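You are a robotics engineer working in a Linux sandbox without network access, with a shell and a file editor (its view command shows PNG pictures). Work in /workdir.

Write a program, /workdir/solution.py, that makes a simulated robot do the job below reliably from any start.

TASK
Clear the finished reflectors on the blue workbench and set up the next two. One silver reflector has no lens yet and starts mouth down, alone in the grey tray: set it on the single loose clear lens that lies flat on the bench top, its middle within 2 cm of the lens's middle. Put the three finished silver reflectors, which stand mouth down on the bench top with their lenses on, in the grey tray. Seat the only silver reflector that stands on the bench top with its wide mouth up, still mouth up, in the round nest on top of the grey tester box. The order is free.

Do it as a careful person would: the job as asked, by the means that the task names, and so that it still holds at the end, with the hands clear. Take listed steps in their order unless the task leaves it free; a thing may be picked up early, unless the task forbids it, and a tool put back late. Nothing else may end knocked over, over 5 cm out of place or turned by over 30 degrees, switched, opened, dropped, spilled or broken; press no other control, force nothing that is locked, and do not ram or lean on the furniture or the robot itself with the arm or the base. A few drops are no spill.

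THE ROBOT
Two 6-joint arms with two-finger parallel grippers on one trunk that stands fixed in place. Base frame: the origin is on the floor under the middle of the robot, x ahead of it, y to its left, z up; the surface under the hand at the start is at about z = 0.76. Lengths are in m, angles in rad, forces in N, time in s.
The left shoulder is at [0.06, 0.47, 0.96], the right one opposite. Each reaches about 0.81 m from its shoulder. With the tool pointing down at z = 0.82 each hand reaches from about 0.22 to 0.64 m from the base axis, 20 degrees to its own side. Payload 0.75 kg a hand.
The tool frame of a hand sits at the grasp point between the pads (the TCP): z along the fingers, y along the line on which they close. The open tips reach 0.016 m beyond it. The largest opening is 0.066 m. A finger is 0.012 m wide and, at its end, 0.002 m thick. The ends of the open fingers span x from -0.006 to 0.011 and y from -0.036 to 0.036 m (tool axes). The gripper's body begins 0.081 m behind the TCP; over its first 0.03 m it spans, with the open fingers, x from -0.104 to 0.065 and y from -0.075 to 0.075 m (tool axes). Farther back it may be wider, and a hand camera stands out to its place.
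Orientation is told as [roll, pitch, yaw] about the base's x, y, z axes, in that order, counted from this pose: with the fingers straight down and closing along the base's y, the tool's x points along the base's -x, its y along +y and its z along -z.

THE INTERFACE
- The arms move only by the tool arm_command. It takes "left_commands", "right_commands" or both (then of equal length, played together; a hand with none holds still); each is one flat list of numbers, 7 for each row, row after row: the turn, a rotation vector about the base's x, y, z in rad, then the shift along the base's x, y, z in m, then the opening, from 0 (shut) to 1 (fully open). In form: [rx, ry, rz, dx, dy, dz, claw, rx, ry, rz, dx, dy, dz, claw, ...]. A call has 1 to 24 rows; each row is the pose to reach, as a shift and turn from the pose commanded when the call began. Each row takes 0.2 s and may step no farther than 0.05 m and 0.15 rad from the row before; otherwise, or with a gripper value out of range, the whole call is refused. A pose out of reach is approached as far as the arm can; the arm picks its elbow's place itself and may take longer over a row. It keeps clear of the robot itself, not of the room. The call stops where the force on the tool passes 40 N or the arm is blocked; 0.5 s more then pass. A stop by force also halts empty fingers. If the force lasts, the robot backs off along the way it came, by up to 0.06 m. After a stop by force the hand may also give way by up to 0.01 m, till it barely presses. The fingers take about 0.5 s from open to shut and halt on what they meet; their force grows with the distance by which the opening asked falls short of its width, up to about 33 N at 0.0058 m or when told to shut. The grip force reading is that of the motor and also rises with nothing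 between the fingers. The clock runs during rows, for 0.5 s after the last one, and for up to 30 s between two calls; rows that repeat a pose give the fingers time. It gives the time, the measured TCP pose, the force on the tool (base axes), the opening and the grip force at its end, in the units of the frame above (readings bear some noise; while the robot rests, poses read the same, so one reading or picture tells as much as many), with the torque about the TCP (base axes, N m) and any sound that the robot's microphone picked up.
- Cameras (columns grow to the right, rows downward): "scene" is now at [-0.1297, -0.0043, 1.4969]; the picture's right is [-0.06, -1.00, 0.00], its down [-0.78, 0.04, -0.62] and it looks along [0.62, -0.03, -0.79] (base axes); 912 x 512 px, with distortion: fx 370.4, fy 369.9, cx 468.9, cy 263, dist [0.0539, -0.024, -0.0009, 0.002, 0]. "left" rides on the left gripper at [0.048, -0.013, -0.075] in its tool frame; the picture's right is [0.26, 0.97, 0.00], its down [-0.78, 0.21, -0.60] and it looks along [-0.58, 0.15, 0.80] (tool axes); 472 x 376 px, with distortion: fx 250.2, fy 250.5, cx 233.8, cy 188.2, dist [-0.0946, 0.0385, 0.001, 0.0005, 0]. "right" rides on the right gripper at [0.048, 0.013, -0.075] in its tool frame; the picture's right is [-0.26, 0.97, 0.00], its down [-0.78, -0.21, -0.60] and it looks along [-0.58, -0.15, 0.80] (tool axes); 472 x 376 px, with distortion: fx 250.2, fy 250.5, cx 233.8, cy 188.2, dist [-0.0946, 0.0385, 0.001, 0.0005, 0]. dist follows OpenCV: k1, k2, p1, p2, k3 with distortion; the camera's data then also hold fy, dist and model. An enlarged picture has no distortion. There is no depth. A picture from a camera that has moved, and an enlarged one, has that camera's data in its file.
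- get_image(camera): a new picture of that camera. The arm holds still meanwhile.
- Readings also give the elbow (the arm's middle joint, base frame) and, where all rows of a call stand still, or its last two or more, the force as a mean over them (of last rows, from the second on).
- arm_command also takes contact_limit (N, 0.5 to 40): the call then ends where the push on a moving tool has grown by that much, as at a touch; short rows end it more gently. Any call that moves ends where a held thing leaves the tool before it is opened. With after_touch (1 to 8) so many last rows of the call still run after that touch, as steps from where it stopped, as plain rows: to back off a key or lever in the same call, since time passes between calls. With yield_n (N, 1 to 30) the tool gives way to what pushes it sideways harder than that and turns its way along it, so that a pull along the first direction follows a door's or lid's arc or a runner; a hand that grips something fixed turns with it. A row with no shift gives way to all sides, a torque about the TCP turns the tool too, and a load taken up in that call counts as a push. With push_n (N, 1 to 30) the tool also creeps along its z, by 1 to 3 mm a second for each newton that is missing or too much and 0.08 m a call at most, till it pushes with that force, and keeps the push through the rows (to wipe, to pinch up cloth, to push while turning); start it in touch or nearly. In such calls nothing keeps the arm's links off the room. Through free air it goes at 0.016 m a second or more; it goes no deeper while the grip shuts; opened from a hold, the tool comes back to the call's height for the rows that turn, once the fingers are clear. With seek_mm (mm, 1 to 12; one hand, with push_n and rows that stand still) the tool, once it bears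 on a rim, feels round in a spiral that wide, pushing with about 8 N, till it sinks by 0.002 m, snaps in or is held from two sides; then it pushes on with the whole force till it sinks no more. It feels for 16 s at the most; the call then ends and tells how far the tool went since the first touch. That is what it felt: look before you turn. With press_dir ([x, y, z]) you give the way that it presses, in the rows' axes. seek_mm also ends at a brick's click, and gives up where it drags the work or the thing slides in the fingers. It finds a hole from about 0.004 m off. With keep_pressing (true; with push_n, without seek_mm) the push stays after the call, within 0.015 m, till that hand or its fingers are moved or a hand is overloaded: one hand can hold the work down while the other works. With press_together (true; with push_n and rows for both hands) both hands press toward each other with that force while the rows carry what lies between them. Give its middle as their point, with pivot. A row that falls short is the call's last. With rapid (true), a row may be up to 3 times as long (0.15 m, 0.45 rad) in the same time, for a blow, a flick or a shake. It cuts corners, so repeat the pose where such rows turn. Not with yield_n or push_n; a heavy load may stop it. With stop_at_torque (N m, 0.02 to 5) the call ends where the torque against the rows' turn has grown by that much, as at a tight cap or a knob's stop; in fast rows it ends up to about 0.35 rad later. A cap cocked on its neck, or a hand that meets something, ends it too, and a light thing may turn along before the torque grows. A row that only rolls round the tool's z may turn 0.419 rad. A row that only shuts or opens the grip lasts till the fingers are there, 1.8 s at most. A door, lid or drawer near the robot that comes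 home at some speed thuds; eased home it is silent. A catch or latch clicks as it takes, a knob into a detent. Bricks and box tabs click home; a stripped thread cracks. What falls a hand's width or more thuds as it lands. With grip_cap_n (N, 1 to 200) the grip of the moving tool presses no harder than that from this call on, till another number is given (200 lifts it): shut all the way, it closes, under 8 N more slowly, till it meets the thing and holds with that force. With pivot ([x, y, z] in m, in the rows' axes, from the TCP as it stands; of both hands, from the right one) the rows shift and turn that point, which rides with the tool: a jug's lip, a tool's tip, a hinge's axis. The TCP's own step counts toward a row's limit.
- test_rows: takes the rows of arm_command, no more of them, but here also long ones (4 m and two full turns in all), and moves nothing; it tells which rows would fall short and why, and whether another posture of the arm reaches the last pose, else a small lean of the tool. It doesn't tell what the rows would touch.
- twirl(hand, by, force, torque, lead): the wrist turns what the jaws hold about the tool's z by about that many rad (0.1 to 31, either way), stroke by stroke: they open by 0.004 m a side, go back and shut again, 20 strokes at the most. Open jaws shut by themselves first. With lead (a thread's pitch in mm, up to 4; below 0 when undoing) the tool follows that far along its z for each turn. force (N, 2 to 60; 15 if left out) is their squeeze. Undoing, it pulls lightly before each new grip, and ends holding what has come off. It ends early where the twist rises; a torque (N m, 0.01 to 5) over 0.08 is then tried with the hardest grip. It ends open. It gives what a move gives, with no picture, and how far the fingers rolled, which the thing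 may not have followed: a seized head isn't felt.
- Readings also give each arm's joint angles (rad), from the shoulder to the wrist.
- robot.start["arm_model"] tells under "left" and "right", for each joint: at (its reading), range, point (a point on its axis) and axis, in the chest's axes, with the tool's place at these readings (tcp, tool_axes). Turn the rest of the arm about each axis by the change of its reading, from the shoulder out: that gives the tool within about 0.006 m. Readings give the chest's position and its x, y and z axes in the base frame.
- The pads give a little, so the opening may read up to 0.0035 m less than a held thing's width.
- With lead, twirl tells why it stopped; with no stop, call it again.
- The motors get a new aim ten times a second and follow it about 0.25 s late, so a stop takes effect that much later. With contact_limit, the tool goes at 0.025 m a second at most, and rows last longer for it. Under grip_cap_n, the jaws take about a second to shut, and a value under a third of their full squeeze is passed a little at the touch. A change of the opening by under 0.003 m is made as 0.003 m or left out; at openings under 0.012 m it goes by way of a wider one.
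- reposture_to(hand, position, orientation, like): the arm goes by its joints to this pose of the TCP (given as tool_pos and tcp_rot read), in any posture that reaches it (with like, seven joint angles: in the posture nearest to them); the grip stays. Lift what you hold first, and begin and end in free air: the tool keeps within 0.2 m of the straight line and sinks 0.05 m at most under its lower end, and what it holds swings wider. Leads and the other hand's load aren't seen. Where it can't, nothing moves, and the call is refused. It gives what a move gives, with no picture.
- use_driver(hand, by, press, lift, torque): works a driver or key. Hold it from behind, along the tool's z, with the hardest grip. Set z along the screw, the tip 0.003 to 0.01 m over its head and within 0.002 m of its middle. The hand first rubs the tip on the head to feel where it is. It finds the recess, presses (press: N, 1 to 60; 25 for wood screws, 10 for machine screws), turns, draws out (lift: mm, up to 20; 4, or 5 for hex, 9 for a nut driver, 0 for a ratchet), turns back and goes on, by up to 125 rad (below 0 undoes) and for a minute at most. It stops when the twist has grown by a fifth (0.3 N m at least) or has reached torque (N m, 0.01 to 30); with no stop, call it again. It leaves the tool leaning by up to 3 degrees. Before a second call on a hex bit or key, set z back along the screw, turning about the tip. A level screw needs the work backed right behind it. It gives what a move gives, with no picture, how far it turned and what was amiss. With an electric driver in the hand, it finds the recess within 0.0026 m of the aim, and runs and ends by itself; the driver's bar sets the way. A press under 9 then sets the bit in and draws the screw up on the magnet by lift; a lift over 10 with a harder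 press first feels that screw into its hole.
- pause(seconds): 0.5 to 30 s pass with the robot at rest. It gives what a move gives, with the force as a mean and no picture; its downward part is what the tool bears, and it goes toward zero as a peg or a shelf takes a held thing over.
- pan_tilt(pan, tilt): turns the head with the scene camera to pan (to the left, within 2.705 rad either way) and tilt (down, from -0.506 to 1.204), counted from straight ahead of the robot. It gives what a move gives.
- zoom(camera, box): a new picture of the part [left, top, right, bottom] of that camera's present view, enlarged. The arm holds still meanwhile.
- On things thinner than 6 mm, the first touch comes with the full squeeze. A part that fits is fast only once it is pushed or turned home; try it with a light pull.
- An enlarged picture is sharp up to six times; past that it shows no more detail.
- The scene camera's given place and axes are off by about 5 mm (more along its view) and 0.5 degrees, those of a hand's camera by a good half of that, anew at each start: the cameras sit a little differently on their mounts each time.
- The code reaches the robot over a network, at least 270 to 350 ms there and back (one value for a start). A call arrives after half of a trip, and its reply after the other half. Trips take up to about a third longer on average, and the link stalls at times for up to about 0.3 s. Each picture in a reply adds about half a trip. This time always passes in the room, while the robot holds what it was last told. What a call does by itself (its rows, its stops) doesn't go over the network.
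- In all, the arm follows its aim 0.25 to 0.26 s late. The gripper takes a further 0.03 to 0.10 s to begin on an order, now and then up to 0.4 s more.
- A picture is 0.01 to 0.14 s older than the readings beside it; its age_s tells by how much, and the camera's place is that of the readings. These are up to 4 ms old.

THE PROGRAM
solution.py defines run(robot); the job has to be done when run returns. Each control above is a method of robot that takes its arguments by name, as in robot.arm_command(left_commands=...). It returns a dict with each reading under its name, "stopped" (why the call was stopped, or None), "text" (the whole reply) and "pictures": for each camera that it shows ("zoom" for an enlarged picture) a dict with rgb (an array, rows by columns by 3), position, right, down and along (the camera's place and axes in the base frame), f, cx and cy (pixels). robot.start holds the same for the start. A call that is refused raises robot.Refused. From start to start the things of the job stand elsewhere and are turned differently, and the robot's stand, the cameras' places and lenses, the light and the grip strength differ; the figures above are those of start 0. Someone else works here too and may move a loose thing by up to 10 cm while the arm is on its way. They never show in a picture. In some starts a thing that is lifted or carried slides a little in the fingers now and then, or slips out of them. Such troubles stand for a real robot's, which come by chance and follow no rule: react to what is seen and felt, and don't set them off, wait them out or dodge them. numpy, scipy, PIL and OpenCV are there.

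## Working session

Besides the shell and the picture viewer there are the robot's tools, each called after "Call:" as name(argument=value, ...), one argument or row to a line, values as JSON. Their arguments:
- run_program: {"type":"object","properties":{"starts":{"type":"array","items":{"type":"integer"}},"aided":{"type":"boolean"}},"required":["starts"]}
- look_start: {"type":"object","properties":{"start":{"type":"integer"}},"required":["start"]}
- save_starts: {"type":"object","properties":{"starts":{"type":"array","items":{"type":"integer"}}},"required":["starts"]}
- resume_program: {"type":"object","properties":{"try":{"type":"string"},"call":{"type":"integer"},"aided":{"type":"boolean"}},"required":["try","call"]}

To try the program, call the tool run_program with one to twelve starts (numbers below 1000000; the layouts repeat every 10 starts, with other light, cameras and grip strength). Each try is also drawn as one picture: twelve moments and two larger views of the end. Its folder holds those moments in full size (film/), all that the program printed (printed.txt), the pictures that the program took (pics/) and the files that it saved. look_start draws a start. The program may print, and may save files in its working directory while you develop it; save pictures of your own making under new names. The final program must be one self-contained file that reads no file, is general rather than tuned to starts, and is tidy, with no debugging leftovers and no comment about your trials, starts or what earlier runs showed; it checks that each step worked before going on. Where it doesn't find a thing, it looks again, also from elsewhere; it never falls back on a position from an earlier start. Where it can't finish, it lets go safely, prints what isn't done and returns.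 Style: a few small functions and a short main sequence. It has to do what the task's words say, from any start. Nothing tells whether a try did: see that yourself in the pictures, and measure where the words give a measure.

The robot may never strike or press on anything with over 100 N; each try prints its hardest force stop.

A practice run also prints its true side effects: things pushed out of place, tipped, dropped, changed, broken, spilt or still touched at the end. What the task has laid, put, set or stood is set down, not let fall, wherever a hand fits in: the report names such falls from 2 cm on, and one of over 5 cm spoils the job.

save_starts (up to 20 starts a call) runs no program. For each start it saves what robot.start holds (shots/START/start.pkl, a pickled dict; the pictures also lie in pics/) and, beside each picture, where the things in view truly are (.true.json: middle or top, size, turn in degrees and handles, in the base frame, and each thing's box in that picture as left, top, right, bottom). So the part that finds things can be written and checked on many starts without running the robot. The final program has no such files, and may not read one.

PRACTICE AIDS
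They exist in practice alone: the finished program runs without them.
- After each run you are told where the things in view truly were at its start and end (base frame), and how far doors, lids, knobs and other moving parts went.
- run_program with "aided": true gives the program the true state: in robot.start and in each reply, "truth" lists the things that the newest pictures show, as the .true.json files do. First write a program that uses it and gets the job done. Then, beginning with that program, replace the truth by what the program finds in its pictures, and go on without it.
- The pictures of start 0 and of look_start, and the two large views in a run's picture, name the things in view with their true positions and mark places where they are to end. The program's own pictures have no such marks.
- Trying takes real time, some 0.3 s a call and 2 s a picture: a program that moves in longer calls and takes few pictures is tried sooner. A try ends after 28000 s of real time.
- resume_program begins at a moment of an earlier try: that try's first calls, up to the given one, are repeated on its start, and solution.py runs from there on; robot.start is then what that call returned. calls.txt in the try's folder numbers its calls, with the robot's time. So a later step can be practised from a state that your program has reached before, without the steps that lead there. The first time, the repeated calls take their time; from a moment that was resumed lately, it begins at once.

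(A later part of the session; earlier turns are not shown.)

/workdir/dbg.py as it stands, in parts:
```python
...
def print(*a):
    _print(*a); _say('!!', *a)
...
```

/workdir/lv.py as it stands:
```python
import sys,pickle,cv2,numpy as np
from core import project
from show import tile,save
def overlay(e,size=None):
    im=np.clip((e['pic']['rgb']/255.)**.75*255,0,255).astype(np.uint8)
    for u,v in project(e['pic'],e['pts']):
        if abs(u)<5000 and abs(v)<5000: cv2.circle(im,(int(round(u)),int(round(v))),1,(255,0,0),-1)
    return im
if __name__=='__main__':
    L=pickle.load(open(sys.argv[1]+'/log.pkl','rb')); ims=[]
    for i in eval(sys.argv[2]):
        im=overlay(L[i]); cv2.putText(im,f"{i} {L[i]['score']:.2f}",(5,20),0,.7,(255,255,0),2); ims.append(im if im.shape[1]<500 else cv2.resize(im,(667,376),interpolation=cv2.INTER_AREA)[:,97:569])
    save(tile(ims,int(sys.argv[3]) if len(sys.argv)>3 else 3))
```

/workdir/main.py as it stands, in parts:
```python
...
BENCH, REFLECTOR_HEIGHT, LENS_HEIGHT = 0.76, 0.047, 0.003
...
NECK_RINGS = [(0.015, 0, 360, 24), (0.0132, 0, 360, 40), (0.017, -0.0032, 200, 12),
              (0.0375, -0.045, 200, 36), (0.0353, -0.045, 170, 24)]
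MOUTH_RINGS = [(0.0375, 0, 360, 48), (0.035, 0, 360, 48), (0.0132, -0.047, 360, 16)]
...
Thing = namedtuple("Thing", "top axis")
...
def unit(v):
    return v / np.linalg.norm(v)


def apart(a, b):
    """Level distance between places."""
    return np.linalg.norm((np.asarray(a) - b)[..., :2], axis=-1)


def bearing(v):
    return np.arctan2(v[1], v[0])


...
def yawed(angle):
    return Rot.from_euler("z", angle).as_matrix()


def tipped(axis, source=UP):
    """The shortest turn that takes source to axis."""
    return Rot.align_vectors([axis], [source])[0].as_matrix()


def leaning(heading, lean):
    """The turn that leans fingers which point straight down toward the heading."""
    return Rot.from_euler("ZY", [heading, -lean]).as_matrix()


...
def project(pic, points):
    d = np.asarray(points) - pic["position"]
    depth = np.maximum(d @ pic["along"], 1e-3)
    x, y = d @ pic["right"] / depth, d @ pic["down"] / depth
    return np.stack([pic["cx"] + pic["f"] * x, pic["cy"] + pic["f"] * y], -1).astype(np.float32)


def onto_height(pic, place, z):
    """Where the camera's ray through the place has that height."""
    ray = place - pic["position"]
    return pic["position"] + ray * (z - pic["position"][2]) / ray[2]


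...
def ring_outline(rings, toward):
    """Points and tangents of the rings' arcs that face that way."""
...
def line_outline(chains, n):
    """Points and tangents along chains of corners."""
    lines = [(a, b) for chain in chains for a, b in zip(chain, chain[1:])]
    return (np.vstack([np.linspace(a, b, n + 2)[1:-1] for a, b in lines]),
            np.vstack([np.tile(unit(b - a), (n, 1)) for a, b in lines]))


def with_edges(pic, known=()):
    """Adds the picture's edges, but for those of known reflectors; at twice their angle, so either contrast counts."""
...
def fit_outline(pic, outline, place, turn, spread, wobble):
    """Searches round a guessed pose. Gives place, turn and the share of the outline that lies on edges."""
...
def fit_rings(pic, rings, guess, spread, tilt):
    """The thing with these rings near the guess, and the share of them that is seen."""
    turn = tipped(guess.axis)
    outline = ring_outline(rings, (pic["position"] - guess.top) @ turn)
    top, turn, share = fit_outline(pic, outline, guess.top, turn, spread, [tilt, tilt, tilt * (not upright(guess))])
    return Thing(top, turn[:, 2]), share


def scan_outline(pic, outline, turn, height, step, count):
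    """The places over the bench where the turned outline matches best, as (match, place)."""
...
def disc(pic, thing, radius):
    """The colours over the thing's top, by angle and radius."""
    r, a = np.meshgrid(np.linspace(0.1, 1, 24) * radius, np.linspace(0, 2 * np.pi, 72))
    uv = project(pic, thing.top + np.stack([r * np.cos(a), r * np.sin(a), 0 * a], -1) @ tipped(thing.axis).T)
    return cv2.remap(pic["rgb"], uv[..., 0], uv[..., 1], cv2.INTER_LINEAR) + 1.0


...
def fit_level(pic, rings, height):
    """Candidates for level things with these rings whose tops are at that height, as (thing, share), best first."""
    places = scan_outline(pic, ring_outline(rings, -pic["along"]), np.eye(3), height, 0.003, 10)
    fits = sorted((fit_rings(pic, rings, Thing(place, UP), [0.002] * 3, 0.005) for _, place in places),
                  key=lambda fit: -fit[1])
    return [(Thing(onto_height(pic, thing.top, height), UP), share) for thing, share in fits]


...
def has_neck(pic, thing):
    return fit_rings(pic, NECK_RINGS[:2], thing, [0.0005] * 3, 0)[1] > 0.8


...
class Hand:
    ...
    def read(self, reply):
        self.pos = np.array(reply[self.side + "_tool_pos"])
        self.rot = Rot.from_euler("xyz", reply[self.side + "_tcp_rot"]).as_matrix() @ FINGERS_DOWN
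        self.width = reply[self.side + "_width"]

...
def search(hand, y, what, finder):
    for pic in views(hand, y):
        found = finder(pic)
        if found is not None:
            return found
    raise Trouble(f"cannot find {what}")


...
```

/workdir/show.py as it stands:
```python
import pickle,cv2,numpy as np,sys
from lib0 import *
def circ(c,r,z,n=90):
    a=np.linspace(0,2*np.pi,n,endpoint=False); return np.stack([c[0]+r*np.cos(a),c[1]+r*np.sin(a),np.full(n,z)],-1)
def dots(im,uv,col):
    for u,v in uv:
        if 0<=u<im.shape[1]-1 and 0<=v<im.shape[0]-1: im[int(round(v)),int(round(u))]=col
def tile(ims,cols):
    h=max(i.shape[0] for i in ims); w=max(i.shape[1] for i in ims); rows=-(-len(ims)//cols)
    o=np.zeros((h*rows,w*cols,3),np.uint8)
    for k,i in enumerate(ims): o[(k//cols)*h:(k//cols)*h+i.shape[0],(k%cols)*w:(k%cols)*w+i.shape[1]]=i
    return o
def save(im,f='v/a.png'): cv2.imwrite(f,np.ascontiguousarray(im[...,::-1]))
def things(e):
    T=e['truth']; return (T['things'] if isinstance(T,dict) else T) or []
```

View /workdir/v/a.png

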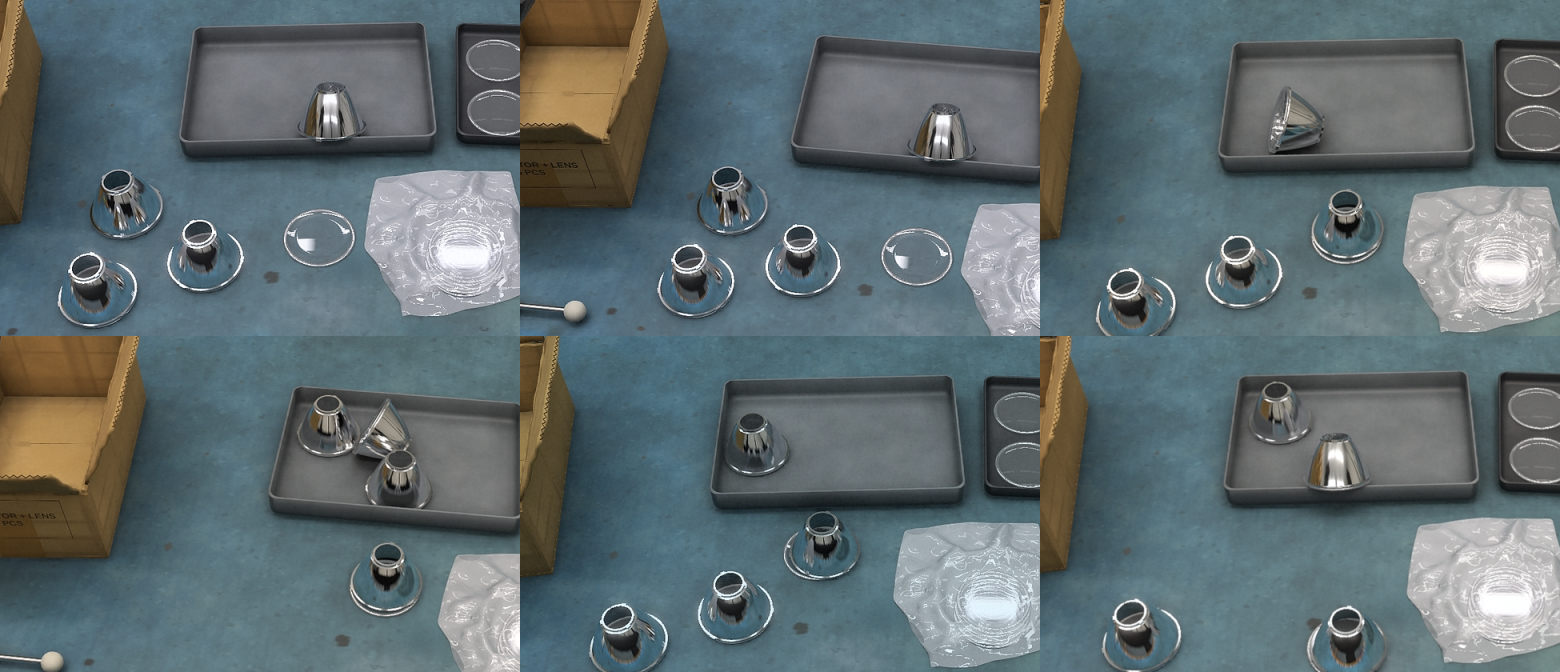

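```bash
cd /workdir && for d in runs/012_* runs/014_*; do echo $(basename $d) $(grep -m1 "^find_mouth 0.807\|^find_mouth [0-9]* *[0-9.]* -" $d/dbg.txt | cut -d' ' -f2-4) $(grep -m1 "^survey" $d/dbg.txt | sed -E 's/.*necks//; s/ 810.0//g; s/lens.*//'); done
python3 - <<'EOF'
import pickle,cv2,numpy as np
from show import tile,save
from lv import overlay
ims=[]
for d,i in (('012_start90905',10),('014_start20',10)):
    L=pickle.load(open(f'runs/{d}/log.pkl','rb')); ims+=[overlay(L[i]),overlay(L[i+1])]
save(tile(ims,4))
EOF
```

```text
012_start62 0.807 464.1 -272.9 ['590.6 69.9', '460.7 257.7', '395.8 168.1', '355.8 267.7']
012_start700 0.807 406.6 -256.7 ['582.7 76.7', '453.6 266.1', '387.6 175.6', '348.0 276.2']
012_start7311 0.807 420.6 -251.8 ['575.9 62.9', '447.3 251.2', '382.6 162.0', '343.0 261.9']
012_start90905 0.807 388.0 -274.5 ['582.5 63.1', '455.0 249.7', '390.8 160.6', '351.4 259.9']
014_start131 428.7 -247.4 807.0 ['586.6 68.4', '456.6 257.3', '391.0 167.2', '351.3 267.5']
014_start20 416.1 -263.5 807.0 ['587.2 73.4', '455.2 261.5', '390.7 170.8', '349.8 270.9']
014_start242 450.6 -271.4 807.0 ['574.6 69.8', '447.1 256.8', '382.8 167.4', '343.2 267.0']
014_start353 415.5 -238.7 807.0 ['580.6 63.8', '450.4 253.3', '384.6 163.0', '344.8 263.6']
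014_start464 360.9 -246.8 807.0 ['576.1 69.1', '445.9 256.3', '381.4 166.0', '341.1 265.7']
014_start5023 415.9 -225.9 807.0 ['577.4 74.9', '448.8 262.5', '384.2 172.6', '344.5 272.5']
014_start575 379.2 -270.0 807.0 ['579.6 70.1', '451.1 260.0', '385.1 169.5', '345.8 270.2']
014_start6148 474.0 -222.0 807.0 ['583.0 69.2', '451.8 257.4', '386.8 166.9', '346.3 267.1']
014_start686 443.4 -219.7 807.0 ['571.1 66.1', '443.6 253.2', '379.4 164.1', '339.8 263.6']
014_start797 452.6 -265.7 807.0 ['580.5 69.2', '450.2 257.9', '384.8 167.6', '344.9 267.9']
014_start808 468.1 -223.1 807.0 ['578.6 65.6', '450.3 254.4', '385.2 164.4', '345.9 264.8']
014_start919 325.0 -260.5 807.0 ['579.2 72.0', '450.6 257.8', '386.9 168.6', '346.9 267.5']
```

View /workdir/v/a.png

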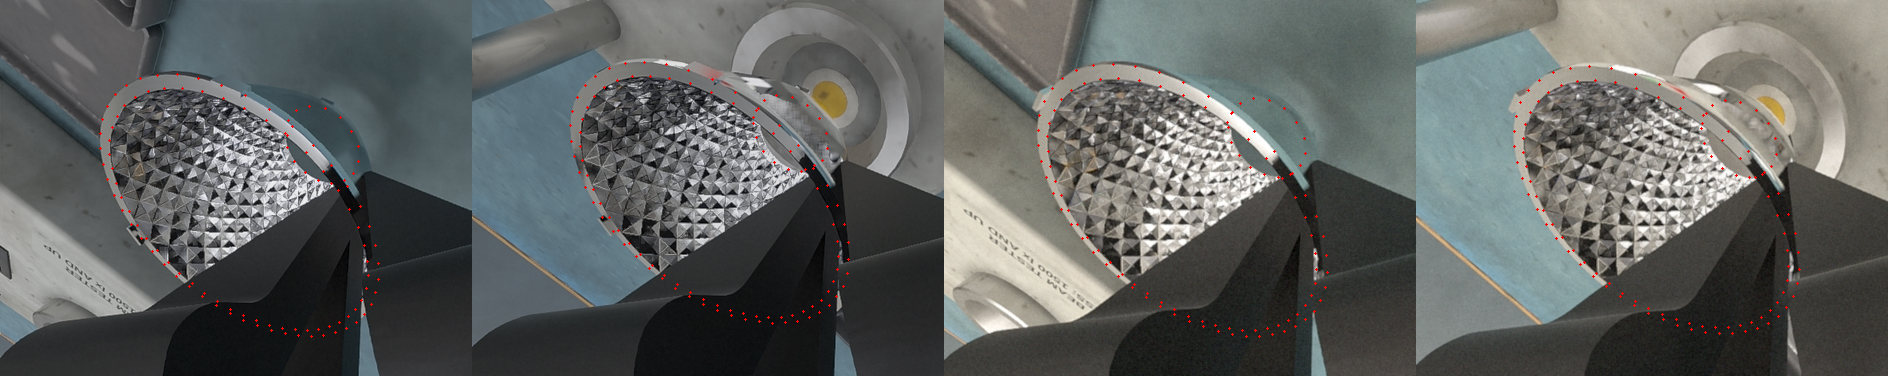

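```bash
cd /workdir && cat > t15.py <<'EOF'
import pickle,cv2,numpy as np,re,sys
from show import tile,save
def K(p): return np.array([[p['f'],0,p['cx']],[0,p['f'],p['cy']],[0,0,1.]])
ims=[]
for d,n in (('012_start90905',0),('014_start20',0),('012_start700',None),('014_start797',None)):
    L=pickle.load(open(f'runs/{d}/log.pkl','rb')); T=open(f'runs/{d}/dbg.txt').read().split('\n')
    H=[(int(re.search(r'#(\d+)',T[i-1])[1]),[float(x) for x in re.findall(r'-?\d+\.\d*',l)]) for i,l in enumerate(T) if l.startswith('check_hold')]
    P=list(zip(H[::2],H[1::2])); a,b=max(P,key=lambda p:abs(p[0][1][2]-p[1][1][2])); print(d,a,b)
    pa,pb=L[a[0]]['pic'],L[b[0]]['pic']
    w=cv2.warpPerspective(pb['rgb'],K(pa)@np.linalg.inv(K(pb)),pa['rgb'].shape[1::-1])
    g=lambda im: (255*(im.mean(2)/255)**.6).astype(np.uint8)
    ims.append(np.dstack([g(pa['rgb']),g(w),g(w)]))
save(tile(ims,4))
EOF
python3 t15.py
```

```text
012_start90905 (10, [0.0, -0.1, -19.2, -0.8, -1.6, 2.9]) (11, [-0.5, -1.6, -14.9, -0.6, -3.0, 2.9])
014_start20 (10, [-0.6, -0.5, -19.3, 0.8, -2.4, 2.0]) (11, [-1.0, -1.4, -16.9, 0.7, -3.2, 2.0])
012_start700 (16, [-0.9, 0.6, -9.0, 0.0, 3.3, 3.5]) (17, [-1.0, 0.2, -6.6, -3.6, 4.6, 3.3])
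014_start797 (21, [-1.0, 0.7, -8.9, -0.4, 3.7, 3.5]) (22, [-0.9, 0.6, -11.0, -1.7, 3.5, 3.5])
```

View /workdir/v/a.png

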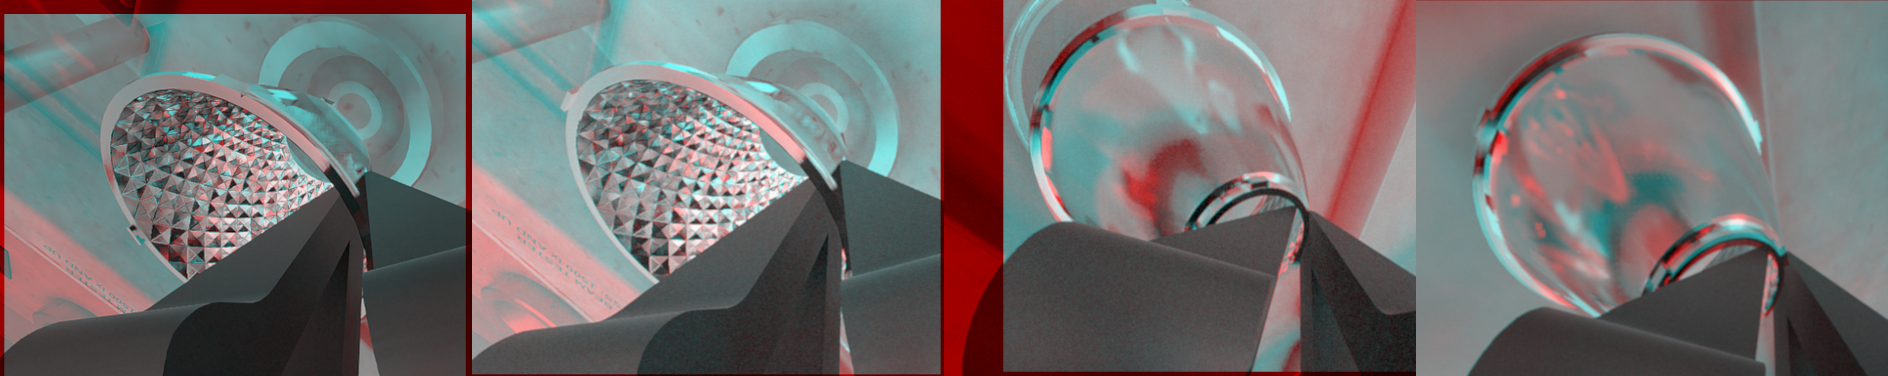

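```bash
cd /workdir
cat > t16.py <<'EOF'
import pickle,sys,time,numpy as np,cv2, main as M
from main import *
from multiprocessing import Pool
from show import tile,save
UNDER=[(0.0375,-0.047,360,40),(0.035,-0.047,360,40),(0.017,-0.003,140,12)]
FLANK=np.array([[0.0165,0,-0.007],[0.0358,0,-0.045]])
def body_outline(toward):
    swing=np.arccos(np.clip(-0.5*toward[2]/np.hypot(*toward[:2]),-1,1))
    flanks=line_outline([FLANK@yawed(bearing(toward)+side*swing).T for side in (1,-1)],36)
    return [np.vstack(parts) for parts in zip(ring_outline(NECK_RINGS if toward[2]>0 else UNDER,toward),flanks)]
def fit_body(pic,g,spread,tilt):
    turn=tipped(g.axis); o=body_outline((pic['position']-g.top)@turn)
    top,turn,share=fit_outline(pic,o,g.top,turn,spread,[tilt]*3)
    return Thing(top,turn[:,2]),share
def cands(pic,tilts):
    G=[]
    for tilt in np.radians(tilts):
        for heading in np.linspace(0,2*np.pi,1+round(24*np.sin(tilt)),endpoint=False):
            axis=leaning(heading,tilt)[:,2]; o=body_outline(-pic['along']@tipped(axis))
            G+=[(m,Thing(p,axis)) for m,p in scan_outline(pic,o,tipped(axis),BENCH+0.035+0.025*axis[2],0.004,2)]
    G.sort(key=lambda g:-g[0]); F=[]
    for m,g in G[:24]:
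        t,s=fit_body(pic,g,[.003,.003,.015],.15); t,s=fit_body(pic,t,[.002,.002,.008],.05); F.append((t,s,m))
    return sorted(F,key=lambda f:-f[1])
def shine(pic,t):
    d=disc(pic,Thing(t.top-.025*t.axis,unit(pic['position']-t.top)),.02).mean(2); return d.std()/np.median(pic['rgb'].mean(2))
def job(a):
    d,k,tilts=a; p=pickle.load(open(f'runs/{d}/scenes.pkl','rb'))[0][k]; t0=time.process_time()
    pic=with_edges(p); necks=[t for t,s in fit_level(pic,NECK_RINGS,.81) if s>.62 and has_neck(pic,t)]
    F=cands(with_edges(p,necks),tilts); U=[]
    for t,s,m in F:
        if all(apart(t.top,u[0].top)>.05 for u in U): U.append((t,s,m))
    t=F[0][0]; im=p['rgb'].copy(); o=body_outline((p['position']-t.top)@tipped(t.axis)); uv=project(p,t.top+o[0]@tipped(t.axis).T); c=np.clip(uv.mean(0).astype(int),70,[840,440])
    im=cv2.resize(im[c[1]-65:c[1]+65,c[0]-65:c[0]+65],None,fx=2,fy=2)
    for u,v in uv: cv2.circle(im,(int((u-c[0]+65.5)*2),int((v-c[1]+65.5)*2)),1,(255,0,0),-1)
    return f'{d}#{k} n{len(necks)} {time.process_time()-t0:.0f}s '+' '.join(f'[{np.round(t.top*1e3)} {np.round(t.axis,2)} s{s:.2f} m{m:.2f} sh{shine(p,t):.2f}]' for t,s,m in U[:3]),im
if __name__=='__main__':
    T=(20,115,155)
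    J=[('013_start10',2,T),('013_start10',3,T),('013_start11',2,T),('015_start10',1,T),('015_start10',7,T),('015_start12',4,T),('015_start14',4,T),('015_start14',-1,T),('014_start20',3,T),('014_start242',-1,T)]
    with Pool(2) as P: R=P.map(job,J)
    for r in R: print(r[0])
    save(tile([r[1] for r in R],5))
EOF
python3 t16.py
```

```text
013_start10#2 n4 15s [[ 573. -155.  772.] [ 0.2  -0.33 -0.92] s0.88 m0.98 sh0.12] [[ 672. -135.  769.] [ 0.37  0.06 -0.93] s0.87 m1.24 sh0.06] [[ 566. -104.  781.] [ 0.2   0.39 -0.9 ] s0.82 m0.91 sh0.23]
013_start10#3 n4 15s [[ 574. -155.  771.] [ 0.2  -0.34 -0.92] s0.89 m0.98 sh0.12] [[ 671. -134.  770.] [ 0.37  0.06 -0.93] s0.87 m1.25 sh0.07] [[ 567. -104.  780.] [ 0.19  0.4  -0.9 ] s0.82 m0.90 sh0.23]
013_start11#2 n1 15s [[ 554. -163.  767.] [ 0.18 -0.34 -0.92] s0.88 m0.99 sh0.12] [[ 651. -139.  767.] [ 0.38  0.13 -0.91] s0.85 m1.05 sh0.08] [[430.  60. 776.] [ 0.23 -0.25 -0.94] s0.84 m1.01 sh0.22]
015_start10#1 n3 14s [[ 572. -155.  774.] [ 0.2  -0.34 -0.92] s0.88 m0.97 sh0.12] [[ 670. -134.  771.] [ 0.37  0.05 -0.93] s0.88 m1.24 sh0.06] [[ 565. -104.  781.] [ 0.18  0.38 -0.91] s0.82 m0.94 sh0.24]
015_start10#7 n3 15s [[ 565. -103.  780.] [ 0.18  0.38 -0.91] s0.81 m0.89 sh0.24] [[404.  74. 763.] [ 0.13  0.37 -0.92] s0.79 m0.95 sh0.38] [[ 678. -130.  765.] [ 0.39  0.11 -0.91] s0.78 m1.15 sh0.08]
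015_start12#4 n3 15s [[ 557. -154.  771.] [ 0.19 -0.32 -0.93] s0.89 m1.02 sh0.12] [[ 658. -133.  766.] [ 0.38  0.1  -0.92] s0.87 m1.04 sh0.07] [[ 531. -104.  782.] [-0.02  0.39 -0.92] s0.78 m0.72 sh0.30]
015_start14#4 n3 14s [[ 575. -116.  789.] [ 0.92  0.18 -0.36] s0.90 m0.78 sh0.11] [[ 649. -127.  770.] [ 0.37  0.1  -0.92] s0.89 m0.96 sh0.06] [[561. 110. 779.] [ 0.07 -0.87 -0.48] s0.74 m0.81 sh0.38]
015_start14#-1 n3 15s [[ 545. -100.  779.] [ 0.17  0.38 -0.91] s0.82 m0.92 sh0.22] [[ 651. -130.  766.] [ 0.36  0.04 -0.93] s0.78 m1.10 sh0.06] [[ 601. -104.  787.] [-0.03  0.36 -0.93] s0.77 m0.73 sh0.24]
014_start20#3 n4 14s [[ 568. -155.  772.] [ 0.2  -0.34 -0.92] s0.88 m0.95 sh0.10] [[ 667. -131.  769.] [ 0.38  0.09 -0.92] s0.87 m1.11 sh0.06] [[ 560. -104.  781.] [ 0.18  0.38 -0.91] s0.83 m0.92 sh0.20]
014_start242#-1 n4 14s [[ 558. -154.  768.] [ 0.19 -0.32 -0.93] s0.89 m0.99 sh0.13] [[ 653. -134.  768.] [ 0.37  0.07 -0.93] s0.87 m1.06 sh0.06] [[ 500. -167.  816.] [-0.18  0.08  0.98] s0.58 m0.71 sh0.27]
```

View /workdir/v/a.png

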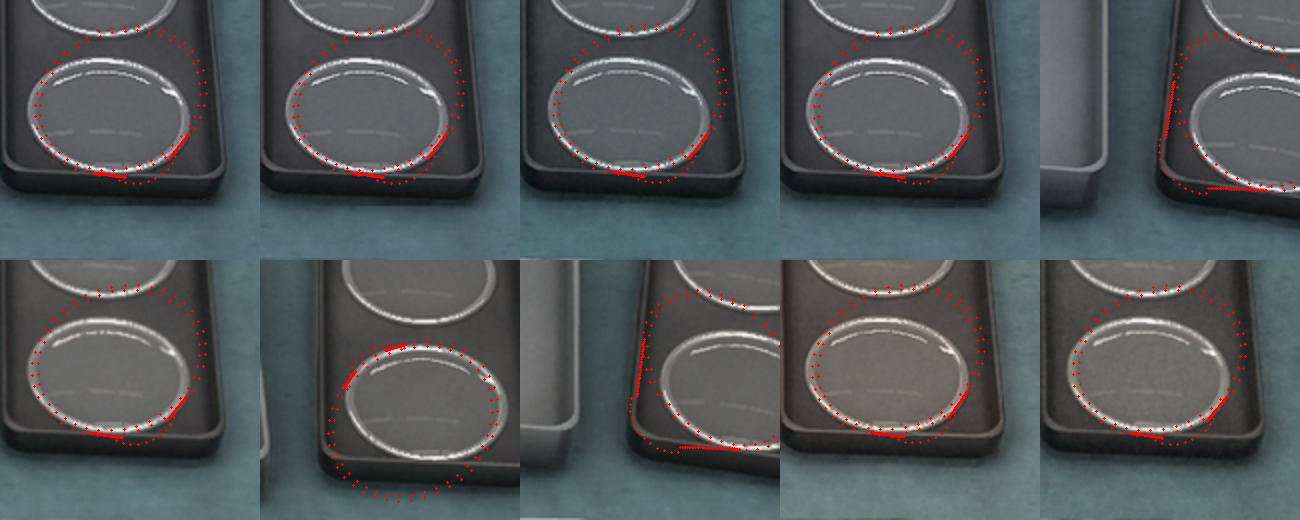

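```bash
cd /workdir && python3 - <<'EOF'
s=open('t16.py').read()
s=s.replace("d,k,tilts=a; p=pickle.load(open(f'runs/{d}/scenes.pkl','rb'))[0][k];","d,k,tilts,k0=a; SC=pickle.load(open(f'runs/{d}/scenes.pkl','rb'))[0]; p=SC[k]; p0=SC[k0];")
s=s.replace("if s>.62 and has_neck","if s>.7 and has_neck")
s=s.replace("F=cands(with_edges(p,necks),tilts); U=[]","""m=with_edges(p,necks); ch=changed(p,p0); m['edges']*=ch[...,None]; F=cands(m,tilts); U=[]""")
s=s.replace("def job(a):","""def changed(p,p0):
    a,b=(cv2.GaussianBlur(np.sqrt(q['rgb'].astype(np.float32).mean(2)),(0,0),2) for q in (p,p0))
    return cv2.dilate((cv2.blur(abs(a-b),(15,15))>0.8).astype(np.float32),np.ones((25,25)))
def job(a):""")
s=s.replace("in U[:3]),im","in U[:2]),np.hstack([im,cv2.resize((p['rgb']*(.3+.7*ch[...,None])).astype(np.uint8),(463,260))])")
a=s.index("    J=["); b=s.index("    with Pool")
s=s[:a]+"    J=[('013_start10',2,T,0),('013_start10',3,T,0),('013_start11',2,T,0),('015_start10',1,T,0),('015_start10',4,T,0),('015_start12',4,T,0),('015_start14',4,T,0),('015_start14',-3,T,0),('014_start20',4,T,3),('014_start242',-1,T,3)]\n"+s[b:]
s=s.replace("for r in R],5)","for r in R],2)")
open('t16.py','w').write(s)
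EOF
grep "^scene" runs/015_start10/dbg.txt runs/015_start14/dbg.txt | cut -d: -f2 | tr '\n' ' '; echo; python3 t16.py
```

```text
scene#0 call 19 scene#1 call 66 scene#2 call 69 scene#3 call 91 scene#4 call 111 scene#5 call 114 scene#6 call 134 scene#7 call 137 scene#8 call 157 scene#9 call 160 scene#10 call 215 scene#11 call 274 scene#12 call 327 scene#0 call 19 scene#1 call 75 scene#2 call 124 scene#3 call 141 scene#4 call 182 scene#5 call 185 scene#6 call 197 scene#7 call 200 scene#8 call 212 scene#9 call 215 scene#10 call 265 scene#11 call 268 scene#12 call 323 scene#13 call 326 scene#14 call 342 scene#15 call 345 
013_start10#2 n1 15s [[ 444. -237.  764.] [-0.69 -0.59 -0.42] s0.77 m0.50 sh0.38] [[ 435. -183.  774.] [ 0.18  0.27 -0.95] s0.71 m0.52 sh0.34]
013_start10#3 n1 15s [[ 443. -237.  764.] [-0.69 -0.59 -0.42] s0.76 m0.51 sh0.38] [[ 433. -184.  775.] [ 0.19  0.24 -0.95] s0.72 m0.52 sh0.31]
013_start11#2 n1 15s [[ 494. -284.  773.] [ 0.22 -0.39 -0.9 ] s0.60 m0.30 sh0.32] [[ 448. -253.  789.] [ 0.91 -0.14 -0.39] s0.56 m0.24 sh0.06]
015_start10#1 n3 15s [[593.  52. 814.] [ 0.27 -0.01  0.96] s0.77 m0.58 sh0.60] [[532.  39. 785.] [-0.66 -0.66 -0.35] s0.63 m0.53 sh0.53]
015_start10#4 n3 15s [[592.  51. 816.] [ 0.26 -0.01  0.97] s0.75 m0.58 sh0.60] [[532.  45. 818.] [-0.57 -0.47  0.67] s0.66 m0.77 sh0.54]
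015_start12#4 n3 15s [[558.  62. 763.] [ 0.01 -0.72 -0.7 ] s0.78 m0.49 sh0.45] [[556. 115. 765.] [-0.08  0.79 -0.61] s0.75 m0.52 sh0.54]
015_start14#4 n3 15s [[568. 109. 775.] [ 0.1  -0.92 -0.39] s0.76 m0.56 sh0.37] [[405.  48. 774.] [ 0.19 -0.28 -0.94] s0.68 m0.56 sh0.32]
015_start14#-3 n3 15s [[ 580. -118.  782.] [ 0.93  0.11 -0.34] s0.83 m1.07 sh0.12] [[ 654. -126.  765.] [ 0.38  0.1  -0.92] s0.79 m1.10 sh0.07]
014_start20#4 n4 15s [[401.  23. 778.] [ 0.34 -0.41 -0.85] s0.66 m0.55 sh0.26] [[523.  46. 783.] [ 0.94 -0.03 -0.35] s0.57 m0.37 sh0.22]
014_start242#-1 n4 15s [[305.  49. 774.] [ 0.14 -0.23 -0.96] s0.66 m0.31 sh0.34] [[639. 131. 770.] [ 0.46 -0.29 -0.84] s0.62 m0.55 sh0.25]
```

View /workdir/v/a.png

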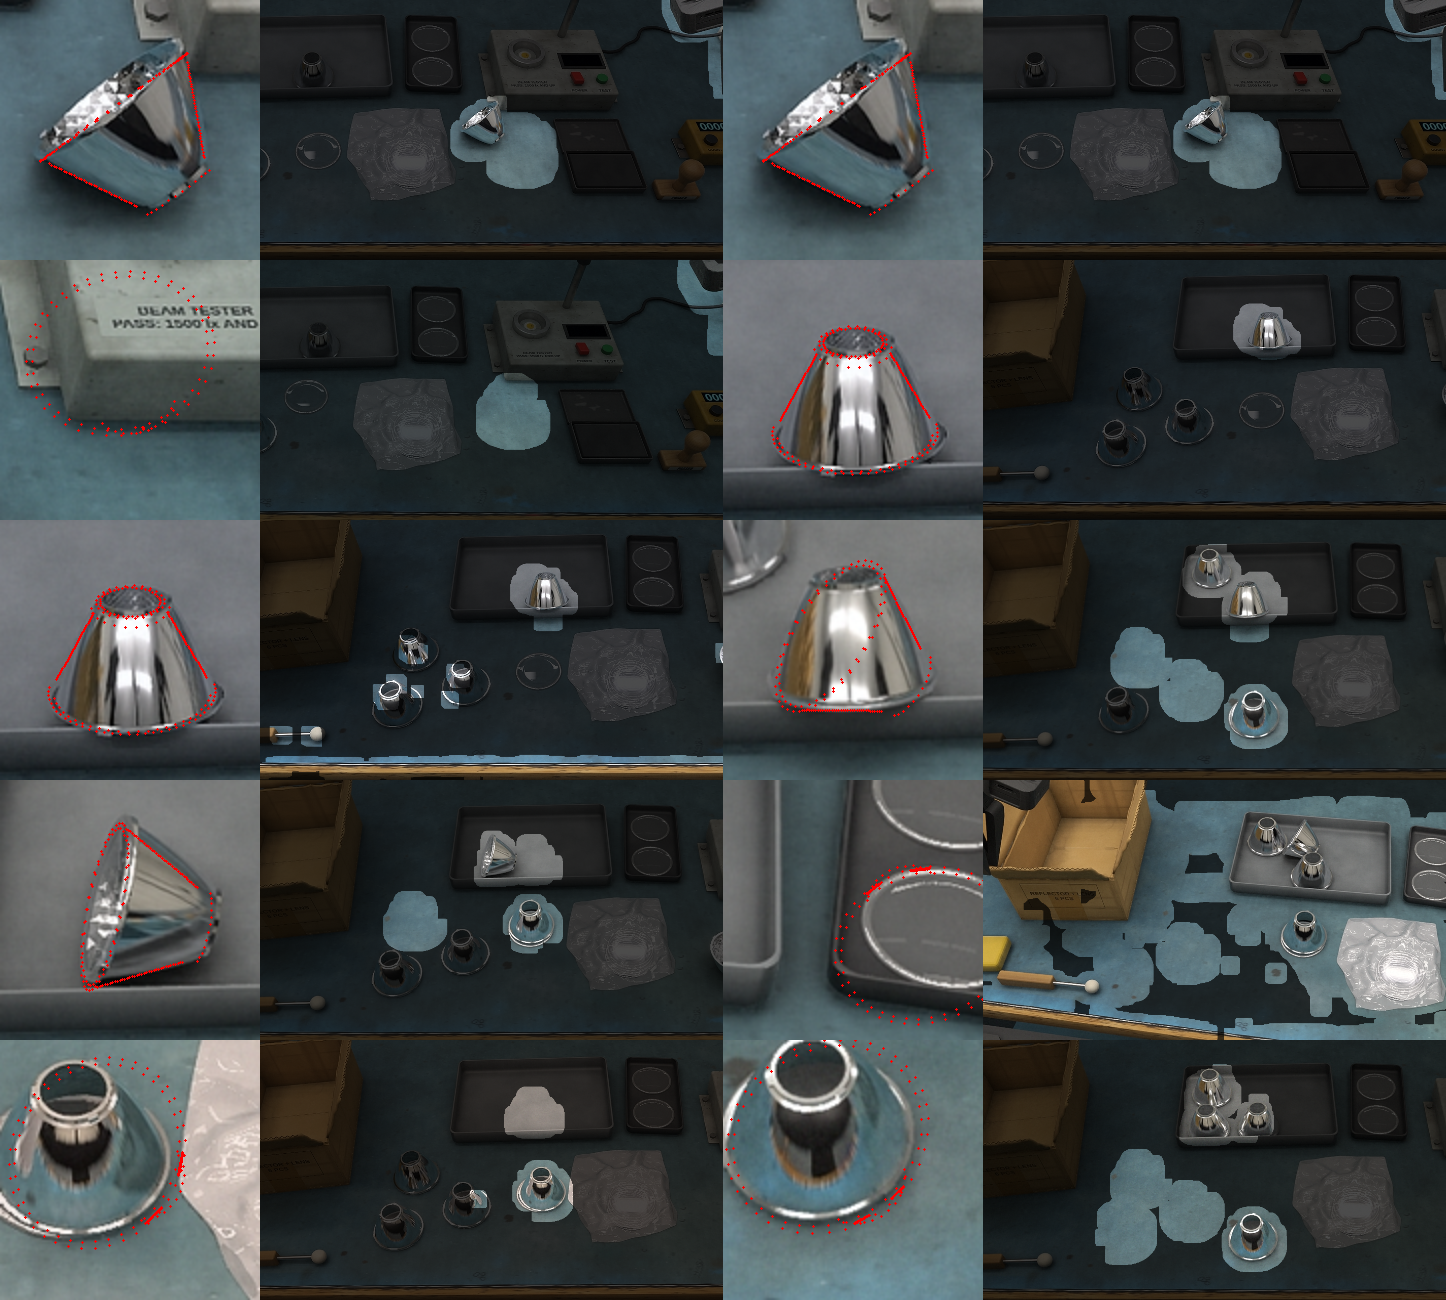

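```bash
cd /workdir && cat > t17.py <<'EOF'
import pickle,sys,time,numpy as np,cv2, main as M
from main import *
from multiprocessing import Pool
from show import tile,save
def candidates(pic,rings,height,tilt):
    axes=[leaning(h,tilt)[:,2] for h in np.linspace(0,2*np.pi,24,endpoint=False)]
    peaks=[(m,Thing(p,a)) for a in axes for m,p in scan_outline(pic,ring_outline(rings,-pic['along']@tipped(a)),tipped(a),height,.003,10)]
    fits=[fit_rings(pic,rings,g,[.002]*3,.06) for _,g in sorted(peaks,key=lambda p:-p[0])[:10]]
    return sorted([(Thing(onto_height(pic,t.top,height),t.axis),s) for t,s in fits],key=lambda f:-f[1])
def changed(p,p0):
    a,b=(cv2.blur(np.sqrt(q['rgb'].mean(2)),(5,5)) for q in (p,p0))
    return maximum_filter(cv2.blur(abs(a-b),(21,21)),25)>1.0
LYING=[(0.0375,0,360,48),(0.035,0,360,48),(0.016,-0.045,180,24)]
def job(a):
    d,k,kind,k0=a; SC=pickle.load(open(f'runs/{d}/scenes.pkl','rb'))[0]; p=SC[k]; t0=time.process_time()
    pic=with_edges(p); necks=[t for t,s in fit_level(pic,NECK_RINGS,.81) if s>.7 and has_neck(pic,t)]
    m=with_edges(p,necks); m['edges']*=changed(p,SC[k0])[...,None]
    rings,h,tilt={'n':(NECK_RINGS,.821,.38),'m':(MOUTH_RINGS,.794,1.13),'l':(LYING,.794,1.13)}[kind]
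    F=candidates(m,rings,h,tilt); t=F[0][0]; im=p['rgb'].copy(); o=ring_outline(rings,(p['position']-t.top)@tipped(t.axis)); uv=project(p,t.top+o[0]@tipped(t.axis).T); c=np.clip(uv.mean(0).astype(int),70,[840,440])
    im=cv2.resize(im[c[1]-65:c[1]+65,c[0]-65:c[0]+65],None,fx=2,fy=2)
    for u,v in uv: cv2.circle(im,(int((u-c[0]+65.5)*2),int((v-c[1]+65.5)*2)),1,(255,0,0),-1)
    return f'{d}#{k} {kind} n{len(necks)} {time.process_time()-t0:.0f}s '+' '.join(f'[{np.round(t.top*1e3)} {np.round(t.axis,2)} s{s:.2f}]' for t,s in F[:2]),im
if __name__=='__main__':
    J=[('013_start10',2,'m',0),('013_start10',2,'l',0),('013_start11',2,'m',0),('015_start14',4,'m',0),('015_start14',4,'l',0),('015_start10',1,'n',0),('015_start10',4,'n',0),('015_start12',4,'n',0),('015_start14',4,'n',0),('014_start242',-1,'n',3)]
    with Pool(2) as P: R=P.map(job,J)
    for r in R: print(r[0])
    save(tile([r[1] for r in R],5))
EOF
python3 t17.py; grep -A8 "STAGE ('slip'" runs/015_start12/dbg.txt | grep -E "fit|survey|inspect" | cut -c1-220;  grep -E "inspect call.*ax" runs/015_start12/dbg.txt -B1| cut -c1-200
```

```text
013_start10#2 m n1 7s [[ 439. -203.  794.] [-0.94 -0.03  0.33] s0.63] [[ 439. -205.  794.] [-0.91 -0.19  0.37] s0.62]
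013_start10#2 l n1 7s [[ 465. -204.  794.] [0.7  0.58 0.41] s0.67] [[ 439. -203.  794.] [-0.84  0.14  0.52] s0.60]
013_start11#2 m n1 6s [[ 462. -290.  794.] [0.79 0.1  0.61] s0.46] [[ 455. -255.  794.] [0.8  0.06 0.59] s0.43]
015_start14#4 m n3 7s [[516. 109. 794.] [ 0.75 -0.1   0.66] s0.84] [[510. 125. 794.] [0.81 0.02 0.58] s0.76]
015_start14#4 l n3 7s [[515. 109. 794.] [ 0.75 -0.11  0.66] s0.80] [[505. 130. 794.] [0.87 0.05 0.5 ] s0.60]
015_start10#1 n n3 8s [[586.  51. 821.] [ 0.28 -0.01  0.96] s0.73] [[586.  51. 821.] [0.28 0.02 0.96] s0.73]
015_start10#4 n n3 8s [[587.  50. 821.] [ 0.28 -0.02  0.96] s0.74] [[586.  50. 821.] [ 0.27 -0.03  0.96] s0.74]
015_start12#4 n n3 8s [[567.  87. 821.] [0.35 0.02 0.94] s0.76] [[566.  87. 821.] [0.36 0.08 0.93] s0.75]
015_start14#4 n n3 8s [[551. 126. 821.] [-0.46 -0.13  0.88] s0.49] [[505. 127. 821.] [0.37 0.05 0.93] s0.43]
014_start242#-1 n n4 8s [[326.  64. 821.] [ 0.34 -0.05  0.94] s0.40] [[326.  66. 821.] [0.34 0.   0.94] s0.40]
survey call 194 tray 614.1 71.0 yaw 1.9 necks ['336.8 65.1 810.0', '654.2 160.6 810.0', '549.9 85.1 837.7 ax [0.38 0.02 0.92]', '345.1 266.7 810.0'] lens 336.1 70.4 763.0
   fit#23 share 0.84 d 14.3 -3.6 -13.7 axis [28.8  2.7]
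inspect call 197 at 549.9 85.1 837.7 ax [0.38 0.02 0.92] offset 17.0 -4.8 -9.7
```

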